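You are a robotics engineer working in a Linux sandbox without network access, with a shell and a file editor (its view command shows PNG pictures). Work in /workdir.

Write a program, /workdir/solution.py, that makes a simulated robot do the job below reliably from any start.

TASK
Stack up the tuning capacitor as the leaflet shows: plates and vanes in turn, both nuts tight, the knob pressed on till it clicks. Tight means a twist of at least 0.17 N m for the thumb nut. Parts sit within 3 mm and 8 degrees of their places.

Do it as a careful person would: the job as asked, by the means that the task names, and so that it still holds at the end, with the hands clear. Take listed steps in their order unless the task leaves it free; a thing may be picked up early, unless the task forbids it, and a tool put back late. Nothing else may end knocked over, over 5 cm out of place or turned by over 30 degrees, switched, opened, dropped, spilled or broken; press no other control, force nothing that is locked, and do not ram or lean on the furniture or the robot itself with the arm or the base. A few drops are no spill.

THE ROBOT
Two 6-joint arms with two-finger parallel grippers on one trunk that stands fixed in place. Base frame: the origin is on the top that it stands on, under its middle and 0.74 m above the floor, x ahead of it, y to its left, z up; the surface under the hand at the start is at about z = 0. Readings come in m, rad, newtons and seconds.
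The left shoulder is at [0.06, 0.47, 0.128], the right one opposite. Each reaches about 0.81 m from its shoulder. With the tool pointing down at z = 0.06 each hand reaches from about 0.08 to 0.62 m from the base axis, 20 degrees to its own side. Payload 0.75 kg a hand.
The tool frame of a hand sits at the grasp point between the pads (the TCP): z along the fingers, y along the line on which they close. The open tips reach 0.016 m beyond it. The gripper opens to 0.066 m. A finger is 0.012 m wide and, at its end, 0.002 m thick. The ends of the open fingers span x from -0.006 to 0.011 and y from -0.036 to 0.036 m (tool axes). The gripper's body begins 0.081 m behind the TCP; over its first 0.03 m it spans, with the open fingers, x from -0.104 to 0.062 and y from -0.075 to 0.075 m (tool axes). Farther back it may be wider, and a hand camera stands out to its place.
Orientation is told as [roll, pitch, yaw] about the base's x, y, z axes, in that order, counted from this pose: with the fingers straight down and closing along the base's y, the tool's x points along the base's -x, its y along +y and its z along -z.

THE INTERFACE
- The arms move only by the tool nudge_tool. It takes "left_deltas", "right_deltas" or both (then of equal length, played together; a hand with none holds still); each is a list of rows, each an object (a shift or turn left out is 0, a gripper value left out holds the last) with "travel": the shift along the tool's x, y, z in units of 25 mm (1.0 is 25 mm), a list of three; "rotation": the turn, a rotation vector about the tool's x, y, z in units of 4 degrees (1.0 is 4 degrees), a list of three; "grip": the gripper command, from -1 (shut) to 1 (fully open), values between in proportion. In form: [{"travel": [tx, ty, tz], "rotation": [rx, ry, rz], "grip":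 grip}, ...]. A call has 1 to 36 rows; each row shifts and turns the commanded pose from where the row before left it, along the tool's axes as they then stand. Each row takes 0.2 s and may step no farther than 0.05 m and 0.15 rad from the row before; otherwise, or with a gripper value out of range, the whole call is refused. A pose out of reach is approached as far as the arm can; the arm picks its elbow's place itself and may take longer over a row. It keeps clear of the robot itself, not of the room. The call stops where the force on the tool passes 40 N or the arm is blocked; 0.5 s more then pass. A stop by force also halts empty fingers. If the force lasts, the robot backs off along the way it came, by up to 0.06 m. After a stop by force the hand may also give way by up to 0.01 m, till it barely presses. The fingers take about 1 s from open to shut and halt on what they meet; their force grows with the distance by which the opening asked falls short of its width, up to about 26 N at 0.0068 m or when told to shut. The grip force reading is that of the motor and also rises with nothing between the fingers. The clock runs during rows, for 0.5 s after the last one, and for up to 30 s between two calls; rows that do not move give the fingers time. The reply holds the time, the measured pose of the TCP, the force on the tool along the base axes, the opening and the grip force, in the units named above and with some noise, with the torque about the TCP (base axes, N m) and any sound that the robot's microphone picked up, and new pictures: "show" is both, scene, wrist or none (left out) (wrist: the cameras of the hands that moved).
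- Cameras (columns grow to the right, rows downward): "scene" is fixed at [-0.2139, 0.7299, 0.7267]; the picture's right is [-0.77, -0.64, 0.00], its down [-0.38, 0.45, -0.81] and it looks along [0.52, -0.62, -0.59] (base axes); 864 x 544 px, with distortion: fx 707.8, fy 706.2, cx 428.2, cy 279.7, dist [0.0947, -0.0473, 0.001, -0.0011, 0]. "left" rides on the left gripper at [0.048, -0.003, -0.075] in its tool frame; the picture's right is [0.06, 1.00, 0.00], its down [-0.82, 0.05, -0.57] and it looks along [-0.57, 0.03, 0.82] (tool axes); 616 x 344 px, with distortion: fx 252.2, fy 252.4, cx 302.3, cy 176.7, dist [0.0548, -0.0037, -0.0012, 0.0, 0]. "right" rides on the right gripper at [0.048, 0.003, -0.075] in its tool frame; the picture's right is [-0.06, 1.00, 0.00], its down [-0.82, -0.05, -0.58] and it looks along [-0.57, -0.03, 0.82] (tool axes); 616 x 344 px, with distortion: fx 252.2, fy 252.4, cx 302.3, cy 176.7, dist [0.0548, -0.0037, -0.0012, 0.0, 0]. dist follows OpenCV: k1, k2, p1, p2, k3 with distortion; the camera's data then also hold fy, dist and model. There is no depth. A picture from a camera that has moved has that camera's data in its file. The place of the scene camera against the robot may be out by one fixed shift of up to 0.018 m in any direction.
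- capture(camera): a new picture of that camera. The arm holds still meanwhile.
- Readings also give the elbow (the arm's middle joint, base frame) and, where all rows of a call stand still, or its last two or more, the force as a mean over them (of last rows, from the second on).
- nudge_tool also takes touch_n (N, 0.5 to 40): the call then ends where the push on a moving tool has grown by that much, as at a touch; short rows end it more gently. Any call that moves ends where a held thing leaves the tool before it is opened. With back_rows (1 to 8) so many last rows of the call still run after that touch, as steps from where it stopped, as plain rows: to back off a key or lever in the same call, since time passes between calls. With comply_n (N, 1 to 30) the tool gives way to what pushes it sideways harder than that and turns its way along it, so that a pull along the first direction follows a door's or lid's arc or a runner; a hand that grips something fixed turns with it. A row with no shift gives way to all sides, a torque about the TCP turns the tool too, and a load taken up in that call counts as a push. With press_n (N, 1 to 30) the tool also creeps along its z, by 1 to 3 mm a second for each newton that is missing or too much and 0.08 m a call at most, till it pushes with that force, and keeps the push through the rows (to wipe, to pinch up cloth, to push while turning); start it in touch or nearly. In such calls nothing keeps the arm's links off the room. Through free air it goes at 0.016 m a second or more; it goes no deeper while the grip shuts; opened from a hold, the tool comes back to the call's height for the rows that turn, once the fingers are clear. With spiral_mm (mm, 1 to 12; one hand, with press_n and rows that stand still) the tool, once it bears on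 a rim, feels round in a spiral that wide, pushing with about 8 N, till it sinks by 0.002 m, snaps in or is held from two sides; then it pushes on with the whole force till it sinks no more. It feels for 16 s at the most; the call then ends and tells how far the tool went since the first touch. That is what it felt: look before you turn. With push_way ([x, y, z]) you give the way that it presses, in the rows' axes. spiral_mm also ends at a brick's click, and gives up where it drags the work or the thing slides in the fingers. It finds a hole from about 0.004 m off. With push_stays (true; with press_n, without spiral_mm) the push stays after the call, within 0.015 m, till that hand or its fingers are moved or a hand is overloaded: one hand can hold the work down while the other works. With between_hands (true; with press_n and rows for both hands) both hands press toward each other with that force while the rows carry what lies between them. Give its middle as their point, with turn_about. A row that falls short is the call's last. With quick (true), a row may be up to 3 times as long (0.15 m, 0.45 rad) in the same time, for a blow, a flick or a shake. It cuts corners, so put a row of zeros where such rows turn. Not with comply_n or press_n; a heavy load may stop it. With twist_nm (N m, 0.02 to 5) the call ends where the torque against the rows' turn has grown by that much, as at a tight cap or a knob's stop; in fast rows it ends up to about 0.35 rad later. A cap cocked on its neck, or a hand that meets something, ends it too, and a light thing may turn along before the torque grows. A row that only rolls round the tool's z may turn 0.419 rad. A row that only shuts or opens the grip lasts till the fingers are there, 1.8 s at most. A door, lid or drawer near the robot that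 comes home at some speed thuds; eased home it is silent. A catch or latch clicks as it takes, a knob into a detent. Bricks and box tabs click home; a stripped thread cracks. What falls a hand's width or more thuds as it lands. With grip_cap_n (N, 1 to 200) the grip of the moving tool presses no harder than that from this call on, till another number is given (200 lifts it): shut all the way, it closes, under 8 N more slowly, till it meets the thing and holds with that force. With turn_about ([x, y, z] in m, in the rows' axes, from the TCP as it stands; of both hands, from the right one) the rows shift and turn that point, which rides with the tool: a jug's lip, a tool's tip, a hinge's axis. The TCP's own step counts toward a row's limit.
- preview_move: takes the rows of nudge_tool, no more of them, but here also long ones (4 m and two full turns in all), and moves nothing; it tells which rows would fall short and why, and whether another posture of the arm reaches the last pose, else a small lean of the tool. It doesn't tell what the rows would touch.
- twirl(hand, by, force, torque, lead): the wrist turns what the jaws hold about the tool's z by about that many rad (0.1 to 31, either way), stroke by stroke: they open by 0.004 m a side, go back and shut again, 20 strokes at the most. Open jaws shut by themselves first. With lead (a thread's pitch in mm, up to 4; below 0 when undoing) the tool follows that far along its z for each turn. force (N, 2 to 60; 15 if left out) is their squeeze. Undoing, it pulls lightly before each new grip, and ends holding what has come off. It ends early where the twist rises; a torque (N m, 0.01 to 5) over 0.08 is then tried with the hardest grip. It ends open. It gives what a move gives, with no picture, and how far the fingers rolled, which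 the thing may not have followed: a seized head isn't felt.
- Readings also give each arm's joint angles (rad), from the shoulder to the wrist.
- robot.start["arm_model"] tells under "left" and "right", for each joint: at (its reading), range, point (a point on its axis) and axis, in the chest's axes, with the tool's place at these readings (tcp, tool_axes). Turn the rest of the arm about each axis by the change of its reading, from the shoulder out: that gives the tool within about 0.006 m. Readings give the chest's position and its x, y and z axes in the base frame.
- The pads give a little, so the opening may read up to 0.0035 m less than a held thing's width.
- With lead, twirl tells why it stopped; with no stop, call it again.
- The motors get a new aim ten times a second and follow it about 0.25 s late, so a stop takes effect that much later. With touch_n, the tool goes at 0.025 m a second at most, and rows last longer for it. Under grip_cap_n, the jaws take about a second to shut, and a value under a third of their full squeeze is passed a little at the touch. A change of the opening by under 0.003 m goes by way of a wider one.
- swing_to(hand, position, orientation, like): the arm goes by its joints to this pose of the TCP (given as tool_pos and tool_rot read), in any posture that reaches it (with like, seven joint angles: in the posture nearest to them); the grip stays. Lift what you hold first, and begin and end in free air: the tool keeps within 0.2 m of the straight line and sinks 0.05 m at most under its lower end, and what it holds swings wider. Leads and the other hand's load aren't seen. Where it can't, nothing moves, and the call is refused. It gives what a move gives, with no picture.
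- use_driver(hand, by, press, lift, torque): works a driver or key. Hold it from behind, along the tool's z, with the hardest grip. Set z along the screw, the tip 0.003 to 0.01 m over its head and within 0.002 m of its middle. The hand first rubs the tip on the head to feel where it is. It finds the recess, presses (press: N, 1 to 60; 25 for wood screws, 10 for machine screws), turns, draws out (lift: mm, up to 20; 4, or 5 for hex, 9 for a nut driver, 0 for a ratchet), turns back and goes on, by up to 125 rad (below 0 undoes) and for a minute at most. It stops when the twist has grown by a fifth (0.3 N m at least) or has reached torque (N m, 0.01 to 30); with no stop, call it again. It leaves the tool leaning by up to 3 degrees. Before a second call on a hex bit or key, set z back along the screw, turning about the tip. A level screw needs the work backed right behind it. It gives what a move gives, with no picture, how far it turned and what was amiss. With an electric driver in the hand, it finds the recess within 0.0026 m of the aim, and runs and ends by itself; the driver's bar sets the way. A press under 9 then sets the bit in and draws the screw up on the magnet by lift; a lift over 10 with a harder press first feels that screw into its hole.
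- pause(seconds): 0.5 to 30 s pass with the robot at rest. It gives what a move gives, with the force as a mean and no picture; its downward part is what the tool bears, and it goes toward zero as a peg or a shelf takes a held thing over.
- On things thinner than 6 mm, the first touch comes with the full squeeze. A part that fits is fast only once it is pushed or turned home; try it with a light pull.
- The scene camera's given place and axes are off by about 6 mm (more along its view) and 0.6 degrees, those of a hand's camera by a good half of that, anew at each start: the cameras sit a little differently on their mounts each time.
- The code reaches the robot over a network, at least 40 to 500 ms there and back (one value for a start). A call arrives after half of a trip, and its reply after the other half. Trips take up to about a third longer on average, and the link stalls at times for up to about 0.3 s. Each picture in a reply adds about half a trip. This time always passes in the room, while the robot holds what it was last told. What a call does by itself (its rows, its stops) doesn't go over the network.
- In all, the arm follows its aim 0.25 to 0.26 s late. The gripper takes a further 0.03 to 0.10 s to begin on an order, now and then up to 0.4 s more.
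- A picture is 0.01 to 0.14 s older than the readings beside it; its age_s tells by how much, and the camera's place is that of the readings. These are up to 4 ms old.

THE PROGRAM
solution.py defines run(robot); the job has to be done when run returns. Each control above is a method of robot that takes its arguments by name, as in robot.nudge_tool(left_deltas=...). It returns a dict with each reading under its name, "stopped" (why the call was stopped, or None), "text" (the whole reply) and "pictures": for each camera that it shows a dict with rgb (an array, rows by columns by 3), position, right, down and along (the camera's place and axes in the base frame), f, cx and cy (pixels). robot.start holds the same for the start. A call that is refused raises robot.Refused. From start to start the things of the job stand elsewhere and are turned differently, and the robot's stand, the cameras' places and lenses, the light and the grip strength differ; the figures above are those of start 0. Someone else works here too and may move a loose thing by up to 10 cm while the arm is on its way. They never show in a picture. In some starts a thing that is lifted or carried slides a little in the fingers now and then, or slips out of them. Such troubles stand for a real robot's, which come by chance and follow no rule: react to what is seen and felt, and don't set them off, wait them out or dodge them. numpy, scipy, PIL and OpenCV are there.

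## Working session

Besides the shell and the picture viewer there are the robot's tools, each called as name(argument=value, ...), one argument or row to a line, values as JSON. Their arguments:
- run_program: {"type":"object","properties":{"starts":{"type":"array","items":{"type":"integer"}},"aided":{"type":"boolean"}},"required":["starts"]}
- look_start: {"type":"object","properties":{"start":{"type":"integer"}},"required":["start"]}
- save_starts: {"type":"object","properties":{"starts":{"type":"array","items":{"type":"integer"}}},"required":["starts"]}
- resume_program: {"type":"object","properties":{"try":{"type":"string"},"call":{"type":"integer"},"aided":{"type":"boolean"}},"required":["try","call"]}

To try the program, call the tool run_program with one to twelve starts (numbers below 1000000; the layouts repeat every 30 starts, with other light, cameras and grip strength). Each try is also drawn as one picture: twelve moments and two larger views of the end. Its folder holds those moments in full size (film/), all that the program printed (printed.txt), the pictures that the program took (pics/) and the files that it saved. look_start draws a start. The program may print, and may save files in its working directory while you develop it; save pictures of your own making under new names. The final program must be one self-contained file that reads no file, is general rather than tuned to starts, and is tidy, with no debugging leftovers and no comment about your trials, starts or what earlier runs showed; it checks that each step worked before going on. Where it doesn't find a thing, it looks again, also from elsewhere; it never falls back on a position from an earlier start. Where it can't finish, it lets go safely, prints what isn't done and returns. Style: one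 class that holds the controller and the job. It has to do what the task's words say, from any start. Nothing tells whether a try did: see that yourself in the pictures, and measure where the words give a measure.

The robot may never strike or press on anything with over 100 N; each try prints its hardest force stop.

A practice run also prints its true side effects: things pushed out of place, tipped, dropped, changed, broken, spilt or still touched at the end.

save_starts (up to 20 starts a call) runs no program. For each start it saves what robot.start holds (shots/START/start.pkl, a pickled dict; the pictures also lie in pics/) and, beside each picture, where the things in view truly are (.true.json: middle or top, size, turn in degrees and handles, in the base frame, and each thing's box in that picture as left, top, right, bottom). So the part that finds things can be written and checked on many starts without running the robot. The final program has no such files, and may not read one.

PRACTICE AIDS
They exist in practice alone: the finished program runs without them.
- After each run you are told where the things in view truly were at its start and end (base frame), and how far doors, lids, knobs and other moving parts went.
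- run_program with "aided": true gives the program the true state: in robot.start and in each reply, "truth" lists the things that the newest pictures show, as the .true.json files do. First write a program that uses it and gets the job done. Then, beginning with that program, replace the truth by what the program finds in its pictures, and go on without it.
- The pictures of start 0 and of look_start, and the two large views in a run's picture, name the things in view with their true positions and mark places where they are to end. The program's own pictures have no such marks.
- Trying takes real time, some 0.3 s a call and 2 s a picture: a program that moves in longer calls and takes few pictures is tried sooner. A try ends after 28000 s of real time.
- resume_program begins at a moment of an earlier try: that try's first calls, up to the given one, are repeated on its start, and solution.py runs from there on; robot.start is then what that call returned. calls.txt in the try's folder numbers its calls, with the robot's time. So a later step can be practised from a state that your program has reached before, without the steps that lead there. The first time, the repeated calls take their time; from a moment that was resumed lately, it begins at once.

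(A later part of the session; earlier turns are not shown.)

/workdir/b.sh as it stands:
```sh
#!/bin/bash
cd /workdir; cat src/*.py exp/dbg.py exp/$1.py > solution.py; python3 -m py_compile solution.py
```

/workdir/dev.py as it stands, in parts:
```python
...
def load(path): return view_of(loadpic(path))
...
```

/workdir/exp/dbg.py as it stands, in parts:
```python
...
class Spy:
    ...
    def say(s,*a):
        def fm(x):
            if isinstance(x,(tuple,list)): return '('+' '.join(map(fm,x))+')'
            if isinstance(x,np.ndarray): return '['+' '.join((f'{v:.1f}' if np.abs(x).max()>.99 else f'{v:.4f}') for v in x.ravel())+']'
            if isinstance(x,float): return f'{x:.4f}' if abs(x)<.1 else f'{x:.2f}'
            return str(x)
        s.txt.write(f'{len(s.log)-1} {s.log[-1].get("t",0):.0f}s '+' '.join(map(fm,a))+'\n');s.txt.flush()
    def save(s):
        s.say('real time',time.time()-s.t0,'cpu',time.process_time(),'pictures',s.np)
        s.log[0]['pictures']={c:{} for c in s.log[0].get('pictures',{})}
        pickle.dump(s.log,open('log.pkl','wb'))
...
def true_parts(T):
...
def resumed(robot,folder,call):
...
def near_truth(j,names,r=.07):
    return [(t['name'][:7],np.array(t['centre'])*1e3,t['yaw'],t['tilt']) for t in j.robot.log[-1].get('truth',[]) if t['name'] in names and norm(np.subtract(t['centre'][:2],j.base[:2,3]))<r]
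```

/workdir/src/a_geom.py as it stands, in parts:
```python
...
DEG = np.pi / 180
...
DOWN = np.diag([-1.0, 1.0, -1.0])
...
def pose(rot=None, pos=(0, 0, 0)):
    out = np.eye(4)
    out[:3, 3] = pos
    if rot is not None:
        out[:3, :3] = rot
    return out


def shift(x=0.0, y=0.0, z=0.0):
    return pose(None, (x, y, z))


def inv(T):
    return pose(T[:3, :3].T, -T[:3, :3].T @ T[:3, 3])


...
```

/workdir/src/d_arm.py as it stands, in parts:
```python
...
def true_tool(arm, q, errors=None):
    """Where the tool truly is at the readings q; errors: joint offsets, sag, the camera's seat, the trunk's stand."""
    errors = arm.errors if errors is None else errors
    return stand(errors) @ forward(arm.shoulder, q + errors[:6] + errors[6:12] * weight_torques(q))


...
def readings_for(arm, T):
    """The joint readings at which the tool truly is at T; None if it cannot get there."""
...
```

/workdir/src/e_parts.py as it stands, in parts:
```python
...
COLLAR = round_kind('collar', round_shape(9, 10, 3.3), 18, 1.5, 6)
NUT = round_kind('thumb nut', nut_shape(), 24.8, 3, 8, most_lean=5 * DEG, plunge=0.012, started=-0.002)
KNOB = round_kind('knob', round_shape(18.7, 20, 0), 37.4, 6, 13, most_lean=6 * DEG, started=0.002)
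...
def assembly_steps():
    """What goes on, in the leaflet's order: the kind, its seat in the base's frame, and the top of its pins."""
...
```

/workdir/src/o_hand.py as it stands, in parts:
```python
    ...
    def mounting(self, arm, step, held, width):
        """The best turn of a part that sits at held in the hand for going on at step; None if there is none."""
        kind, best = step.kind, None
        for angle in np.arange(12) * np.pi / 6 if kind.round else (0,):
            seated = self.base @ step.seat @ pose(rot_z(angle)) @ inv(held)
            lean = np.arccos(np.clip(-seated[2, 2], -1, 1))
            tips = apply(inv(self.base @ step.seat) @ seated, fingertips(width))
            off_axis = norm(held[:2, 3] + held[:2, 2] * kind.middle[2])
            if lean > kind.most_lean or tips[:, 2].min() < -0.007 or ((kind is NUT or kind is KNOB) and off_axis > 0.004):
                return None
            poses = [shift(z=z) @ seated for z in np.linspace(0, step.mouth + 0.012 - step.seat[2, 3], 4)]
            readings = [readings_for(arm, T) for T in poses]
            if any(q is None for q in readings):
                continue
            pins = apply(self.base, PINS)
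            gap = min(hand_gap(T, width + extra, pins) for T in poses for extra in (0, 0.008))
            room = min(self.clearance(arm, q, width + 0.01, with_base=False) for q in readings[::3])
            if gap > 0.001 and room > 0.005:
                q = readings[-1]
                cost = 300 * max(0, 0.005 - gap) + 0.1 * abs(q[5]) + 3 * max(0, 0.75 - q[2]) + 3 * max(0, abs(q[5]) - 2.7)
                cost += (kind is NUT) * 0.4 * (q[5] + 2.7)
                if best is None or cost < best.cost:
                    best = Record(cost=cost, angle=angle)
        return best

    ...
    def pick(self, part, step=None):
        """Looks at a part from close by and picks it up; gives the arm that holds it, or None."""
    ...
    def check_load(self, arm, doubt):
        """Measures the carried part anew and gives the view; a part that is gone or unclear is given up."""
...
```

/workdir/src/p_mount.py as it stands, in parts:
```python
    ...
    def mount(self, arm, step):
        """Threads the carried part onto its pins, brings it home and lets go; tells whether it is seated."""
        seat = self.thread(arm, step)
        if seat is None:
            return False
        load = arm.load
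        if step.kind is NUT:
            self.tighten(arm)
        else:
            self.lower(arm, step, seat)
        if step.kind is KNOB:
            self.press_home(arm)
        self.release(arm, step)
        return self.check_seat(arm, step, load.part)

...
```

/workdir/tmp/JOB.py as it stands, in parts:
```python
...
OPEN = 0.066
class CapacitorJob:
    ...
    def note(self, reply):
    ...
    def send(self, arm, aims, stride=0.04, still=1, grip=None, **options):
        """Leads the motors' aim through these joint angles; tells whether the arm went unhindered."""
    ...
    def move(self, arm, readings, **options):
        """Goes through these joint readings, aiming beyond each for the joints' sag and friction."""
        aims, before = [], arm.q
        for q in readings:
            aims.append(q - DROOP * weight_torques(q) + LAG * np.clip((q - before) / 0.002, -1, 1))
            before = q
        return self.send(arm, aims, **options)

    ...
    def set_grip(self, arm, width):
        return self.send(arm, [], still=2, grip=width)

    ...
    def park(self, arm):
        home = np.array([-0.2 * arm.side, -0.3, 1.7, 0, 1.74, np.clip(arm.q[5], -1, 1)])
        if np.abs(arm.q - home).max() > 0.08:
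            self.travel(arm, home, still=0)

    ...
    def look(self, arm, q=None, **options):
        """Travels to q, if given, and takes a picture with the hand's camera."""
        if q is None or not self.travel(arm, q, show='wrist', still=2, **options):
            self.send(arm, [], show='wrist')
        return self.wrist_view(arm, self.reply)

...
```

```bash
cd /workdir && sed -n 50,68p src/p_mount.py; ls runs; cat runs/012_start9/trace.txt | cut -c1-220 | head -150
```

```text
            before = load.T
            self.say('over', self.offsets(arm, seat @ shift(z=rise)))  #dbg
            self.send(arm, [arm.aim + kind.plunge * dip], stride=0.003, still=2, show='wrist')
            if self.check_load(arm, 0.002) is None:
                return None
            holes = apply(inv(seat @ shift(z=rise)) @ true_tool(arm, arm.q) @ load.T, kind.holes)
            tipped = norm(np.cross(before[:3, 2], load.T[:3, 2]))
            self.say('plunged', self.offsets(arm, seat @ shift(z=rise)), tipped, self.reply[arm.hand + '_force'])  #dbg
            if holes[:, 2].max() < -kind.started and tipped < 0.06 + 0.06 * kind.round:
                return seat
            self.send(arm, [arm.aim - (kind.plunge + 0.018) * dip], stride=0.005, still=0)
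        self.put_down(arm)
        return None

    def offsets(self, arm, T):  #dbg
        return (apply(inv(T) @ true_tool(arm, arm.q) @ arm.load.T, arm.load.kind.holes) - arm.load.kind.holes).ravel() * 1e3  #dbg

    def lower(self, arm, step, seat):
        """Lets a started part down to its seat, in stages, so that a catch on the way is felt before it hurts."""
003_start3
004_start1
005_start3
006_start12
006_start20
006_start22
007_start9
008_start29
009_start29
010_start29
011_start20
012_start20
012_start22
012_start27
012_start9
013_start9
014_start9
015_start9
16 48s map 0.77 -0.66 [0.6460 0.0080 0.0000 0.0000 0.0000 -0.0550]
17 54s fingers right 0.95
17 54s base right (0.90 489 [9.6 2.4 7.0 -13.4 -20.9 -32.9])
19 66s fingers right 0.94
19 66s base right (0.75 541 [-0.6 2.0 -0.7 31.7 -15.2 8.4])
21 80s fingers right 0.97
21 80s base right (0.91 530 [-0.3 2.1 -1.8 -1.7 -1.8 1.1])
23 92s base right (0.86 503 [-0.8 1.7 0.7 1.3 -3.2 0.6])
24 101s base right (0.89 492 [-1.1 0.3 -1.0 0.1 -0.0 -0.3])
24 101s calibrated right [-0.0 -0.3 0.3 0.5 1.4 -2.1] [-2.3 -1.5 8.8] [0.2 -0.0 -0.0 -0.0 -0.0 1.6]
26 110s fingers left 0.67
26 110s base left (0.88 541 [3.1 -12.7 2.7 -34.1 -19.4 -29.7])
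27 120s fingers left 0.95
27 120s base left (0.89 518 [2.7 -0.5 -2.7 -6.2 -9.0 6.0])
29 132s fingers left 0.97
29 132s base left (0.88 525 [-0.6 1.5 0.2 -3.6 4.0 0.2])
31 144s base left (0.94 457 [0.9 0.9 -0.6 -0.3 -2.5 -1.1])
33 155s base left (0.92 517 [-0.1 -0.3 0.3 -1.1 -1.1 -1.6])
33 155s calibrated left [0.2 -0.7 0.3 -2.2 -0.4 -1.2] [-3.7 0.7 4.8] [0.2 -0.0 -0.0 -0.0 -0.0 1.6]
33 155s map 0.74 -0.64 [0.6300 0.0000 0.0000 0.0000 0.0000 -0.0100]
33 155s ((plate [0.2990 0.3504 0.0160] 0) (plate [0.3756 0.4481 0.0050] 6) (plate [0.4497 0.2257 0.0150] 5) (plate [0.1934 0.3300 0.0000] 0) (end plate [0.1940 0.1975 0.0000] 0) (vane [0.2738 -0.2687 0.0090] 0) (vane [0.
33 155s ===== 0 plate 0
33 155s grasp left 2 0.0000 1.15 0.0000
35 166s locate plate (0.91 253 [0.2973 0.3469 0.0245] 0.51)
35 166s grasp left 2 0.0100 0.34 0.51
36 169s locate plate (0.85 253 [0.2972 0.3470 0.0245] 0.32)
38 174s settle 2 [0.1224 0.0813 0.8206]
39 177s at grasp [-0.0182 0.0577 -0.0528] [0.4 -0.2 -1.4 -1.4 10.8 1.0] (-4.10 0.50 17.10)
40 179s shut 0.0444 0.0443
41 182s load (0.83 241 [-1.4 1.0 -0.3 4.9 13.0 -22.2])
43 187s load (0.78 241 [0.5 -0.2 0.3 -23.6 -2.2 1.1])
43 187s below (0.88 218 [-0.6 0.2 -0.0 -1.1 2.6 0.9])
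46 195s settle 3 [-0.4030 -0.7267 0.1008 -0.2562 -0.7285 0.1927]
46 195s over [-1.2 0.3 7.1 -1.2 0.1 6.1]
47 197s load (0.82 240 [-0.1 -0.1 1.4 0.4 26.2 2.6])
47 197s plunged [0.5 0.1 -8.2 0.5 0.0 -9.3] 0.0262 (-0.70 0.10 1.20)
48 201s lowered -0.0020 [-0.4 -0.4 1.6 -0.4 -0.2 1.8] (0.10 0.10 11.20)
51 207s below (0.85 543 [-0.2 0.3 -0.0 -0.3 0.9 1.0])
51 207s SEAT plate 0.74 254 [-0.7 -0.1 -0.0 -15.9 5.5 3.7] (0.74 0.74 0.71 0.57 0.55 0.47 0.41 0.35 0.34 0.32 0.32 0.25 0.20 0.20 0.12 0.13 0.12 0.12 0.15 0.14 0.14 0.13 0.10 0.0700 0.0600)
51 207s TRUTH ((notched (0.17 -0.0440 0.0290) 90.00 0))
51 207s ===== 1 vane 0
51 207s grasp right 6 0.13 0.63 0.0000
53 214s locate vane (0.91 162 [0.2634 -0.2839 0.0145] 1.08)
53 214s grasp right 6 0.16 0.50 1.08
54 217s locate vane (0.85 142 [0.2635 -0.2839 0.0151] 0.40)
55 220s settle 1 [-1.2 -1.2 -1.3]
56 222s at grasp [0.0478 0.0242 0.3585] [0.3 -0.4 2.2 5.1 2.8 -0.1] (1.00 0.10 8.00)
57 224s shut 0.0509 0.0519
58 227s load (0.90 145 [0.3 0.9 3.0 3.8 -0.9 57.9])
60 235s load (0.82 145 [-0.2 -0.3 0.5 -6.4 5.7 -0.0])
60 235s below (0.80 232 [0.0 0.7 0.2 0.4 1.4 0.7])
65 248s settle 5 [0.9304 0.8906 0.9829]
65 248s over [1.2 -1.0 6.8]
66 250s load (0.82 145 [0.0 0.0 -0.0 -0.1 -1.8 0.2])
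66 250s plunged [-0.5 1.3 -12.9] 0.0018 (-0.40 -2.20 -0.30)
67 252s lowered 0.0372 [0.2 -0.0 36.5] (0.70 1.00 0.30)
68 255s lowered -0.0020 [0.5 -0.1 1.0] (-1.40 -1.00 10.30)
71 260s below (0.77 400 [0.2 0.5 -0.2 -3.0 -0.1 -0.5])
71 260s SEAT vane 0.73 166 [0.4 -0.1 0.7 -15.8 14.2 -2.3] (0.73 0.73 0.72 0.47 0.46 0.45 0.43 0.37 0.36 0.29 0.29 0.27 0.28 0.28 0.26 0.22 0.22 0.20 0.19 0.17 0.14 0.10 0.12 0.0800 0.0700 0.12 0.13 0.10)
71 260s TRUTH ((notched (0.17 -0.0440 0.0290) 89.00 0) (brass v (0.20 -0.0300 0.0290) 89.00 0))
71 260s ===== 2 plate 0
71 260s grasp left 2 0.0000 0.48 0.0000
73 268s locate plate (0.92 256 [0.3754 0.4434 0.0145] 6.17)
73 268s grasp left 2 0.19 0.61 3.18
74 272s locate plate (0.87 255 [0.3759 0.4434 0.0149] 6.23)
75 274s settle 1 [-1.5 0.5 2.3]
76 277s at grasp [0.2438 -0.0116 0.2384] [2.3 -0.7 -0.4 0.5 3.6 -1.1] (-1.80 1.40 11.00)
77 278s shut 0.0441 0.0443
78 281s load (0.78 239 [-0.8 -0.8 2.8 -42.1 -4.2 12.6])
80 288s load (0.78 239 [0.4 -0.0 0.3 -2.6 -1.8 -3.2])
80 288s below (0.85 183 [-0.7 0.1 0.2 -4.7 4.1 2.3])
83 296s settle 3 [0.5096 -0.5378 -0.3264 0.1370 -0.5309 -0.2772]
83 296s over [-1.0 -0.7 6.7 -1.0 -0.3 5.6]
84 298s load (0.78 239 [0.0 0.0 0.0 0.6 -2.6 -0.1])
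84 298s plunged [0.7 0.0 -12.5 0.7 -0.3 -10.6] 0.0027 (-1.50 -0.80 1.20)
85 301s lowered -0.0020 [-0.4 -0.6 2.7 -0.4 -0.6 2.7] (-0.50 1.10 5.60)
88 307s below (0.83 404 [-0.7 0.5 0.2 -0.7 4.2 -0.4])
88 307s SEAT plate 0.79 255 [-0.3 -0.1 0.7 -13.2 -8.0 1.9] (0.79 0.79 0.70 0.52 0.42 0.36 0.28 0.22 0.20 0.19 0.16 0.14 0.12 0.11 0.13 0.15 0.10 0.11 0.0900 0.0900 0.0900)
88 307s TRUTH ((brass v (0.20 -0.0300 0.0290) 89.00 0) (notched (0.17 -0.0440 0.0410) 89.00 0))
88 307s ===== 3 vane 0
88 307s grasp right 8 0.0000 0.56 0.0000
90 314s locate vane (0.87 142 [0.4672 -0.3386 0.0146] 1.49)
90 314s grasp right 8 0.0400 0.45 1.49
91 317s locate vane (0.84 145 [0.4672 -0.3384 0.0154] 0.66)
92 320s settle 1 [-1.5 0.3 -0.3]
93 322s at grasp [0.0088 0.1150 0.5388] [-0.9 -1.2 1.2 3.3 1.1 -0.6] (0.80 -0.40 1.20)
94 324s shut 0.0513 0.0519
95 327s load (0.82 124 [-0.3 -0.8 3.9 -29.8 32.0 5.9])
97 332s load (0.84 123 [0.0 0.3 -0.6 8.3 -6.5 3.5])
97 332s below (0.81 135 [0.2 0.6 -0.1 -1.5 -3.1 -0.4])
98 335s settle 1 [-0.5 -0.3 -1.2]
98 335s over [-0.0 0.4 4.6]
99 337s load (0.81 124 [0.0 -0.0 0.1 -4.1 1.2 0.5])
99 337s plunged [-1.4 2.0 -11.7] 0.0043 (1.60 -0.20 1.40)
100 340s lowered 0.0252 [0.4 0.7 24.1] (0.30 -0.30 0.40)
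101 342s lowered -0.0020 [0.4 0.9 1.8] (-1.20 -3.40 8.50)
104 347s below (0.78 270 [0.2 0.5 0.2 3.7 -1.4 1.8])
104 347s SEAT vane 0.75 130 [0.4 0.2 0.1 17.7 -1.3 0.0] (0.75 0.75 0.74 0.45 0.40 0.39 0.38 0.28 0.26 0.29 0.22 0.27 0.22 0.20 0.20 0.14 0.14 0.14 0.13 0.19 0.17 0.16 0.13 0.16)
104 347s TRUTH ((notched (0.17 -0.0440 0.0410) 89.00 0) (brass v (0.19 -0.0300 0.0410) 89.00 0))
104 347s ===== 4 plate 0
104 347s grasp left 2 0.0000 0.20 0.0000
106 354s locate plate (0.89 252 [0.4490 0.2214 0.0237] 5.36)
106 354s grasp left 2 0.14 0.24 5.36
107 358s locate plate (0.82 253 [0.4489 0.2211 0.0241] 4.94)
109 363s settle 2 [-0.1 1.2 0.5]
110 365s at grasp [-0.1002 -0.1277 0.2394] [1.0 2.3 -1.9 0.3 -1.3 -4.8] (-1.90 1.90 7.90)
111 367s shut 0.0443 0.0443
112 370s load (0.79 239 [-0.3 -0.0 1.0 -3.3 -5.2 -0.1])
114 375s load (0.79 240 [0.1 -0.1 0.1 -10.9 -0.9 -0.6])
114 375s below (0.85 153 [-0.2 0.2 0.1 -4.4 3.6 2.3])
118 385s settle 4 [0.7261 0.2858 0.2434 0.5149 0.2954 0.6878]
118 385s over [-0.1 -0.9 7.3 -0.2 -0.6 6.6]
119 388s load (0.78 240 [-0.2 -0.0 2.3 5.0 55.3 2.0])
119 388s plunged [-0.3 -0.2 -5.6 -0.4 -0.2 -9.5] 0.0555 (-0.40 -1.10 2.40)
120 390s lowered -0.0020 [-1.2 -0.4 0.4 -1.2 -0.5 0.6] (0.0000 -0.40 6.20)
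123 396s below (0.82 363 [-0.4 0.2 -0.2 -0.5 2.2 1.0])
123 396s SEAT plate 0.77 254 [-0.6 -0.1 0.1 -3.1 4.0 -7.3] (0.77 0.77 0.71 0.45 0.45 0.33 0.28 0.20 0.20 0.17 0.18 0.17 0.12 0.12 0.11 0.0700 0.0800)
123 396s TRUTH ((brass v (0.20 -0.0300 0.0410) 87.00 0) (notched (0.17 -0.0440 0.0530) 89.00 0))
123 396s ===== 5 vane 0
123 396s grasp right 7 0.13 0.83 0.0000
125 405s locate vane (0.87 144 [0.4642 -0.0848 0.0064] 0.98)
125 405s grasp right 7 0.16 0.58 0.98
126 408s locate vane (0.78 148 [0.4640 -0.0851 0.0070] 1.00)
127 411s settle 1 [-1.0 1.2 1.3]
128 413s at grasp [-0.1128 -0.1371 0.4264] [-1.0 -1.8 -0.2 2.4 5.5 -0.9] (1.00 -0.40 1.10)
129 415s shut 0.0511 0.0519
130 418s load (0.80 130 [0.5 1.1 -0.5 -13.1 -41.0 3.2])
132 426s load (0.86 130 [-0.1 -0.2 0.3 13.0 16.6 -6.8])
132 426s below (0.83 106 [0.1 -1.2 0.2 -7.5 -1.8 -0.3])
134 431s settle 2 [-0.4039 -0.8753 -0.5602]
134 431s over [-0.6 0.3 5.3]
135 433s load (0.87 130 [-0.0 -0.0 0.0 -0.5 1.3 0.2])
135 433s plunged [-1.7 0.8 -11.0] 0.0014 (-0.60 -1.70 -0.10)
136 436s lowered 0.0132 [-0.5 0.0 12.7] (0.30 0.30 0.40)
137 437s lowered -0.0020 [-0.3948 -0.0631 -0.2465] (-0.70 0.80 6.90)
140 443s below (0.77 241 [-0.0 -0.5 0.0 1.9 -0.2 1.3])
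140 443s SEAT vane 0.80 146 [-0.3 0.3 1.0 3.7 23.1 1.7] (0.78 0.80 0.80 0.41 0.42 0.30 0.27 0.28 0.25 0.14 0.11 0.14 0.14 0.15 0.12 0.14 0.14 0.14 0.11 0.10)
140 443s TRUTH ((notched (0.17 -0.0440 0.0530) 89.00 0) (brass v (0.19 -0.0300 0.0530) 89.00 0))
140 443s ===== 6 plate 0
140 443s grasp left 2 0.0000 0.72 0.0000
142 451s locate plate (0.93 253 [0.1932 0.3302 0.0080] 0.49)
142 451s grasp left 2 0.0200 0.32 0.49
143 454s locate plate (0.89 253 [0.1933 0.3305 0.0079] 0.18)
144 457s settle 1 [-1.2 0.1 1.2]
145 459s at grasp [0.0652 0.1485 -0.0755] [-0.6 0.6 -1.0 3.8 -6.3 -2.7] (-2.90 5.90 20.40)
146 461s shut 0.0442 0.0443
147 464s load (0.81 240 [0.4 -1.0 -0.5 -5.2 5.1 20.3])
149 472s load (0.78 240 [0.2 -0.0 0.1 -6.8 -0.4 0.5])
149 472s below (0.84 139 [-0.7 0.1 0.2 -4.1 5.6 0.8])
153 482s settle 4 [0.9 -0.4 2.1 0.8 -0.4 2.3]
```

```bash
cd /workdir && cat runs/015_start9/trace.txt | cut -c1-420 | tail -40; ls runs/015_start9; cat runs/015_start9/printed.txt | head
```

```text
calls.txt
film
film.png
pics
prev.pkl
printed.txt
solution.py
trace.txt
```

```bash
cd /workdir && cat runs/014_start9/trace.txt | cut -c1-420 | tail -40; sed -n 240,260p runs/012_start9/calls.txt; tail -45 runs/012_start9/trace.txt | cut -c1-250
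```

```text
1 711s load (0.81 51 [-3.8 -0.1 2.2 -1.8 31.3 -1.9])
1 711s [3.8 -0.1 18.1]
4 719s load (0.87 52 [0.3 0.0 -0.1 -0.6 -7.5 -0.1])
4 719s below (0.99 37 [-0.1 0.8 0.2 4.4 -2.0 0.6])
9 732s settle 5 [0.0185 0.5280 0.9846]
9 732s over [-0.6 -0.9 7.0]
10 734s load (0.84 51 [-0.2 0.0 0.2 0.4 7.9 0.1])
10 734s plunged [1.5 -0.0 -5.2] 0.0079 (0.60 0.0000 0.40)
10 734s start ((thumb n [167.0 -92.0 93.0] -4.00 2)) 104.96 [1.3 0.2 1.7 0.0 1.2 -2.3]
11 737s rolled -1.43 103.04 ((thumb n [168.0 -92.0 91.0] -54.00 0)) (1.20 4.60 -2.60) (0.0800 0.0100 0.11)
12 739s rolled -0.52 102.96 ((thumb n [168.0 -92.0 91.0] -101.00 0)) (3.50 7.50 -4.00) (0.33 -0.25 0.0900)
13 742s rolled 0.38 102.78 ((thumb n [168.0 -92.0 91.0] -147.00 0)) (5.70 8.40 2.10) (0.0400 0.0000 0.0800)
14 744s rolled 1.29 102.53 ((thumb n [168.0 -92.0 90.0] 162.00 0)) (4.10 4.60 0.50) (0.19 -0.0200 0.0700)
15 747s rolled 2.18 102.56 ((thumb n [168.0 -92.0 90.0] 111.00 0)) (4.10 3.30 5.60) (0.0400 -0.0300 0.0800)
16 750s pulled 106.47 ((thumb n [168.0 -92.0 90.0] 111.00 0)) (6.10 11.30 -10.20)
17 752s back 106.55 ((thumb n [168.0 -92.0 90.0] 111.00 0)) (2.30 0.10 4.20)
18 802s TEXT t: 801.6 | stops so far: 1, the hardest at 42 N | fingers rolled: 6.301 | strokes: 4
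18 802s twirled 6.30 105.59 [1.3 0.2 1.7 0.0 1.2 2.2] 0.0658 (0.0000 -1.50 -0.90)
19 0s ((thumb n [448.0 71.0 7.0] 86.00 0) (thumb n [168.0 -92.0 89.0] 113.00 0))
20 831s TEXT t: 830.9 | stops so far: 1, the hardest at 42 N | fingers rolled: 6.301 | strokes: 3
20 831s twirled 6.30 105.07 [1.3 0.2 1.7 0.0 1.2 2.2] 0.0379 (-0.40 -3.50 0.0000)
21 0s ((thumb n [448.0 71.0 7.0] 86.00 0) (thumb n [168.0 -92.0 88.0] 113.00 0))
22 880s TEXT t: 880.4 | stops so far: 1, the hardest at 42 N | fingers rolled: 12.601 | strokes: 5
22 880s twirled 12.60 99.16 [1.3 0.2 1.7 0.0 1.2 2.2] 0.0379 (0.60 -2.60 0.30)
23 0s ((thumb n [448.0 71.0 7.0] 86.00 0) (thumb n [168.0 -92.0 86.0] 113.00 0))
24 945s TEXT t: 945.3 | stops so far: 1, the hardest at 42 N | fingers rolled: 4.939 | strokes: 6
24 945s twirled 31 100.13 [1.3 0.2 1.7 0.0 1.2 0.6] 0.0661 (-0.80 -0.50 0.90)
25 0s ((thumb n [448.0 71.0 7.0] 86.00 0) (thumb n [168.0 -92.0 85.0] 113.00 0))
26 982s TEXT t: 981.9 | stops so far: 1, the hardest at 42 N | fingers rolled: 2.042 | strokes: 4 | stopped: it turns too hard, or the strokes slip, at about 0.21 N m
26 982s STOPPED it turns too hard, or the strokes slip, at about 0.21 N m
26 982s twirled 31 97.38 [1.3 0.2 1.7 -0.0 1.2 -0.1] 0.0661 (-1.10 -1.50 -0.20)
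27 0s ((thumb n [448.0 71.0 7.0] 86.00 0) (thumb n [168.0 -92.0 85.0] -28.00 0))
30 988s below (0.81 250 [0.5134 -0.1916 -0.4986 -0.9466 0.1588 -0.6678])
30 988s SEAT thumb nut 0.89 75 [0.0 0.0 -0.6 1.7 27.2 -0.0] (0.88 0.89 0.71 0.27 0.26 0.21)
30 988s real time 799.46 cpu 3.63 pictures 16
240 705.5 s nudge_tool
241 708.1 s nudge_tool
242 710.5 s nudge_tool
243 712.9 s nudge_tool
244 714.9 s nudge_tool
245 716.6 s nudge_tool
246 719.5 s nudge_tool
247 721.4 s nudge_tool
248 723.1 s nudge_tool
249 725.8 s nudge_tool
250 728.2 s nudge_tool
251 730.7 s nudge_tool
252 733.1 s nudge_tool
253 735.6 s nudge_tool
254 738.0 s nudge_tool
255 740.4 s nudge_tool
256 742.7 s nudge_tool
257 763.7 s twirl
258 764.0 s capture
259 765.8 s nudge_tool
260 767.6 s nudge_tool
275 804s grasp left 4 0.0000 0.0700 0.0000
276 806s locate thumb nut (0.82 74 [0.3750 0.1029 0.0014] 13.22)
276 806s grasp left 6 0.35 0.44 13.22
277 809s locate thumb nut (0.83 79 [0.3747 0.1043 0.0082] 1.49)
277 809s grasp left 5 0.16 0.22 6.11
278 812s locate thumb nut (0.76 79 [0.3742 0.1051 0.0093] 0.34)
282 822s settle 4 [0.1406 -0.4325 0.6984]
283 824s at grasp [-0.1 0.5 1.2] [-0.3 1.6 -1.8 -3.8 -0.2 -0.3] (-0.20 1.00 12.00)
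284 826s shut 0.0238 0.0250
285 828s load (0.84 51 [-0.5 1.6 0.4 153.8 42.7 5.2])
285 828s put down thumb nut [0.3597 0.1065 0.0199]
289 836s ===== 11 thumb nut 2
289 836s grasp left 5 0.0000 0.0700 0.0000
290 838s locate thumb nut (0.85 68 [0.3589 0.1023 0.0014] 17.94)
290 838s grasp left 6 0.47 0.60 17.94
291 841s locate thumb nut (0.79 80 [0.3592 0.1032 0.0070] 2.51)
291 841s grasp left 6 0.18 0.24 6.87
292 844s locate thumb nut (0.76 79 [0.3584 0.1047 0.0090] 0.72)
293 847s settle 1 [-1.1 -0.3 2.5]
294 849s at grasp [-0.1068 0.3949 0.7977] [-0.3 1.4 -2.1 -7.1 9.4 0.7] (-0.20 0.40 4.10)
295 850s shut 0.0238 0.0250
296 853s load (0.82 50 [-0.4 0.6 0.9 83.1 70.4 7.6])
296 853s put down thumb nut [0.3590 0.1060 0.0194]
300 861s ===== 11 thumb nut 3
300 861s grasp left 6 0.0000 0.0300 0.0000
301 863s locate thumb nut (0.84 72 [0.3593 0.1017 0.0028] 11.69)
301 863s grasp left 6 0.31 0.40 11.69
302 866s locate thumb nut (0.71 79 [0.3582 0.1034 0.0094] 0.40)
303 869s settle 1 [-0.3409 0.4766 -0.8847]
304 871s at grasp [-0.6 1.0 5.0] [-1.3 1.1 -2.2 -8.7 6.2 0.1] (-0.60 1.10 5.90)
305 872s shut 0.0238 0.0250
306 875s load (0.80 52 [-1.2 1.9 -0.6 187.4 96.1 11.0])
306 875s put down thumb nut [0.3442 0.1071 0.0209]
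310 883s ===== 11 thumb nut 4
310 883s grasp left 6 0.0000 0.0600 0.0000
311 885s locate thumb nut (0.82 76 [0.3472 0.1036 0.0025] 13.58)
311 885s grasp left 6 0.36 0.45 13.58
312 888s locate thumb nut (0.63 79 [0.3473 0.1031 0.0059] 5.06)
312 888s locate thumb nut (0.70 80 [0.3459 0.1054 0.0095] 0.23)
313 891s settle 1 [-0.4 1.0 0.4]
314 893s at grasp [-0.8 1.0 5.3] [-0.4 0.7 -4.1 -5.4 5.9 -1.3] (-2.60 5.30 10.20)
315 894s shut 0.0242 0.0250
316 897s load (0.81 53 [-0.5 1.3 -1.8 149.4 71.4 8.3])
316 897s put down thumb nut [0.3440 0.1070 0.0221]
321 908s real time 1225.92 cpu 56.76 pictures 118
```

```bash
cd /workdir && python3 - <<'E'
import re
p='src/e_parts.py';s=open(p).read()
s=s.replace("most_lean=5 * DEG, plunge=0.012, started=-0.002)","most_lean=5 * DEG, plunge=0.014, started=0.003)")
open(p,'w').write(s)
p='src/o_hand.py';s=open(p).read()
s=s.replace("                cost += (kind is NUT) * 0.4 * (q[5] + 2.7)\n","")
open(p,'w').write(s)
p='src/p_mount.py';s=open(p).read()
s=s.replace("self.tighten(arm)","self.tighten(arm, seat)")
open(p,'w').write(s)
E
cat > exp/e9.py <<'E'
def roll(j,arm,to,grip,step=.4,**o):
    n=int(np.ceil(abs(to-arm.aim[5])/step))
    rows=([{'grip':float(2*grip/OPEN-1)}] if grip is not None else [])+[{'rotation':[0,0,(to-arm.aim[5])/n/(4*DEG)]}]*n
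    j.note(j.robot.nudge_tool(**{arm.hand+'_deltas':rows},**o));arm.aim=np.r_[arm.aim[:5],arm.q[5] if j.reply['stopped'] else to]
    return not j.reply['stopped']
def tighten(j,arm,seat):
    N=['thumb nut'];h=arm.hand
    def log(w): j.say(w,round(arm.q[5],3),round(arm.aim[5],3),(inv(seat)@true_tool(arm,arm.q))[:3,3]*1e3,round(arm.width,4),near_truth(j,N),j.reply[h+'_force'],j.reply[h+'_wrist_torque'],j.reply[h+'_grasp_force'])
    log('start');j.set_grip(arm,.034)
    q=[q for q in (readings_for(arm,seat@shift(z=.002)@g.T) for g in NUT.grips) if q is not None][0];q[5]=arm.q[5]
    j.move(arm,[q],stride=.004);log('centred')
    first=not hasattr(j,'did');j.did=1
    for k in range(6 if first else 10):
        roll(j,arm,-2.75,.034);log('back')
        ok=roll(j,arm,2.75,0,twist_nm=.15,show='wrist');log('turned')
        if not ok: break
    roll(j,arm,-2.75,.034,show='wrist');log('back');j.set_grip(arm,0)
    if first:
        n=0
        for k in range(40):
            t=abs(j.reply[h+'_wrist_torque'][2]);d=.4 if t<.11 else .1
            if arm.aim[5]>2.5: roll(j,arm,-2.75,.034);j.set_grip(arm,0)
            roll(j,arm,arm.aim[5]+d,None,show='wrist');log('step');n+=t>.11
            if n>13: break
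    else:
        for tw in (.1,.2):
            roll(j,arm,arm.aim[5]+1.5,0,step=.1,twist_nm=tw,show='wrist');log('slow')
def press_home(j,arm):
    for n in (8,14,20,30):
        j.send(arm,[],still=8,press_n=n,show='wrist');arm.aim,arm.aim_known=arm.q,False
        j.say('pressed',n,true_tool(arm,arm.q)[2,3]*1e3,j.reply[arm.hand+'_force'],near_truth(j,['fluted black knob']),' | '.join(l for l in j.reply['text'].split('\n') if not l.startswith(('left_','right_','chest'))),[k for k in j.reply if not k.startswith(('left_','right_'))])
        if 'click' in j.reply['text']: break
CapacitorJob.tighten=tighten;CapacitorJob.press_home=press_home
def run(robot):
    import traceback
    spy,j=resumed(robot,'012_start9',246);steps=assembly_steps();j.stack=steps[:10];R=j.arms[1]
    L=pickle.load(open('/workdir/runs/012_start9/log.pkl','rb'));T=[t for r in L[:17] for t in r.get('truth',[])]
    j.parts=[p for p in true_parts(T) if p.kind is KNOB or p.kind is NUT and p.T[0,3]>.43 and abs(p.T[1,3]-.07)<.02];j.mat[60:170,230:290]=True
    try:
        R.load.T=pose(DOWN,R.load.T[:3,3]);j.look(R);j.check_load(R,.004);j.say(R.load.T[:3,3]*1e3);j.mount(R,steps[10]);j.stack=steps[:11]
        for step in steps[11:]:
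            for attempt in range(3):
                j.say('=====',step.kind.name,attempt)
                part=[p for p in j.parts if p.kind is step.kind][0];arm=j.pick(part,step)
                if arm is not None and j.mount(arm,step): break
            j.stack.append(step)
        for a in j.arms: j.park(a)
    except Exception: j.say(traceback.format_exc())
    finally: spy.save()
E
./b.sh e9
```

```text
(no output)
```

resume_program(
  try="012_start9",
  call=246,
  aided=true,
)

```text
start 9: the program ran to its end; ended at 1020 s after 124 calls; force stops 0; side effects: none; picture: runs/016_start9/film.png
truly, at the start (base frame, m): capacitor base middle [0.182, -0.044, 0.051], turned 89.0 degrees; notched plate middle [0.299, 0.35, 0.022], turned 0.0 degrees; notched plate middle [0.376, 0.448, 0.011], turned 80.0 degrees; notched plate middle [0.45, 0.226, 0.021], turned 133.0 degrees; notched plate middle [0.193, 0.33, 0.006], turned -94.0 degrees; ceramic end plate middle [0.181, 0.198, 0.004], turned -92.0 degrees; brass vane middle [0.267, -0.281, 0.015], turned -119.0 degrees; brass vane middle [0.471, -0.337, 0.015], turned 22.0 degrees; brass vane middle [0.468, -0.082, 0.006], turned -77.0 degrees; brass vane middle [0.363, -0.284, 0.015], turned 179.0 degrees; red collar middle [0.36, 0.003, 0.005], turned 37.0 degrees; thumb nut middle [0.448, 0.071, 0.007], turned 86.0 degrees; thumb nut middle [0.174, -0.394, 0.007], turned -157.0 degrees; fluted black knob middle [0.37, -0.388, 0.019], turned -162.0 degrees; yellow test lead middle [0.369, 0.471, 0.003]; red test lead middle [0.369, 0.58, 0.003]
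truly, at the end (base frame, m): capacitor base middle [0.182, -0.044, 0.051], turned 89.0 degrees; notched plate middle [0.169, -0.044, 0.029], turned 89.0 degrees; notched plate middle [0.169, -0.044, 0.041], turned 89.0 degrees; notched plate middle [0.169, -0.044, 0.053], turned 89.0 degrees; notched plate middle [0.168, -0.044, 0.065], turned 89.0 degrees; ceramic end plate middle [0.181, -0.045, 0.074], turned 89.0 degrees; brass vane middle [0.194, -0.03, 0.065], turned 90.0 degrees; red collar middle [0.194, -0.044, 0.083], turned 6.0 degrees; thumb nut middle [0.169, 0.004, 0.085], turned 30.0 degrees; thumb nut middle [0.168, -0.092, 0.085], turned -158.0 degrees; fluted black knob middle [0.194, -0.044, 0.1], turned -106.0 degrees; blue plug middle [0.246, -0.432, 0.007], turned -90.0 degrees; yellow plug middle [0.246, 0.443, 0.007], turned -90.0 degrees; blue test lead middle [0.37, -0.46, 0.003]; blue plug middle [0.246, -0.487, 0.007], turned -90.0 degrees; yellow test lead middle [0.369, 0.471, 0.003]
```

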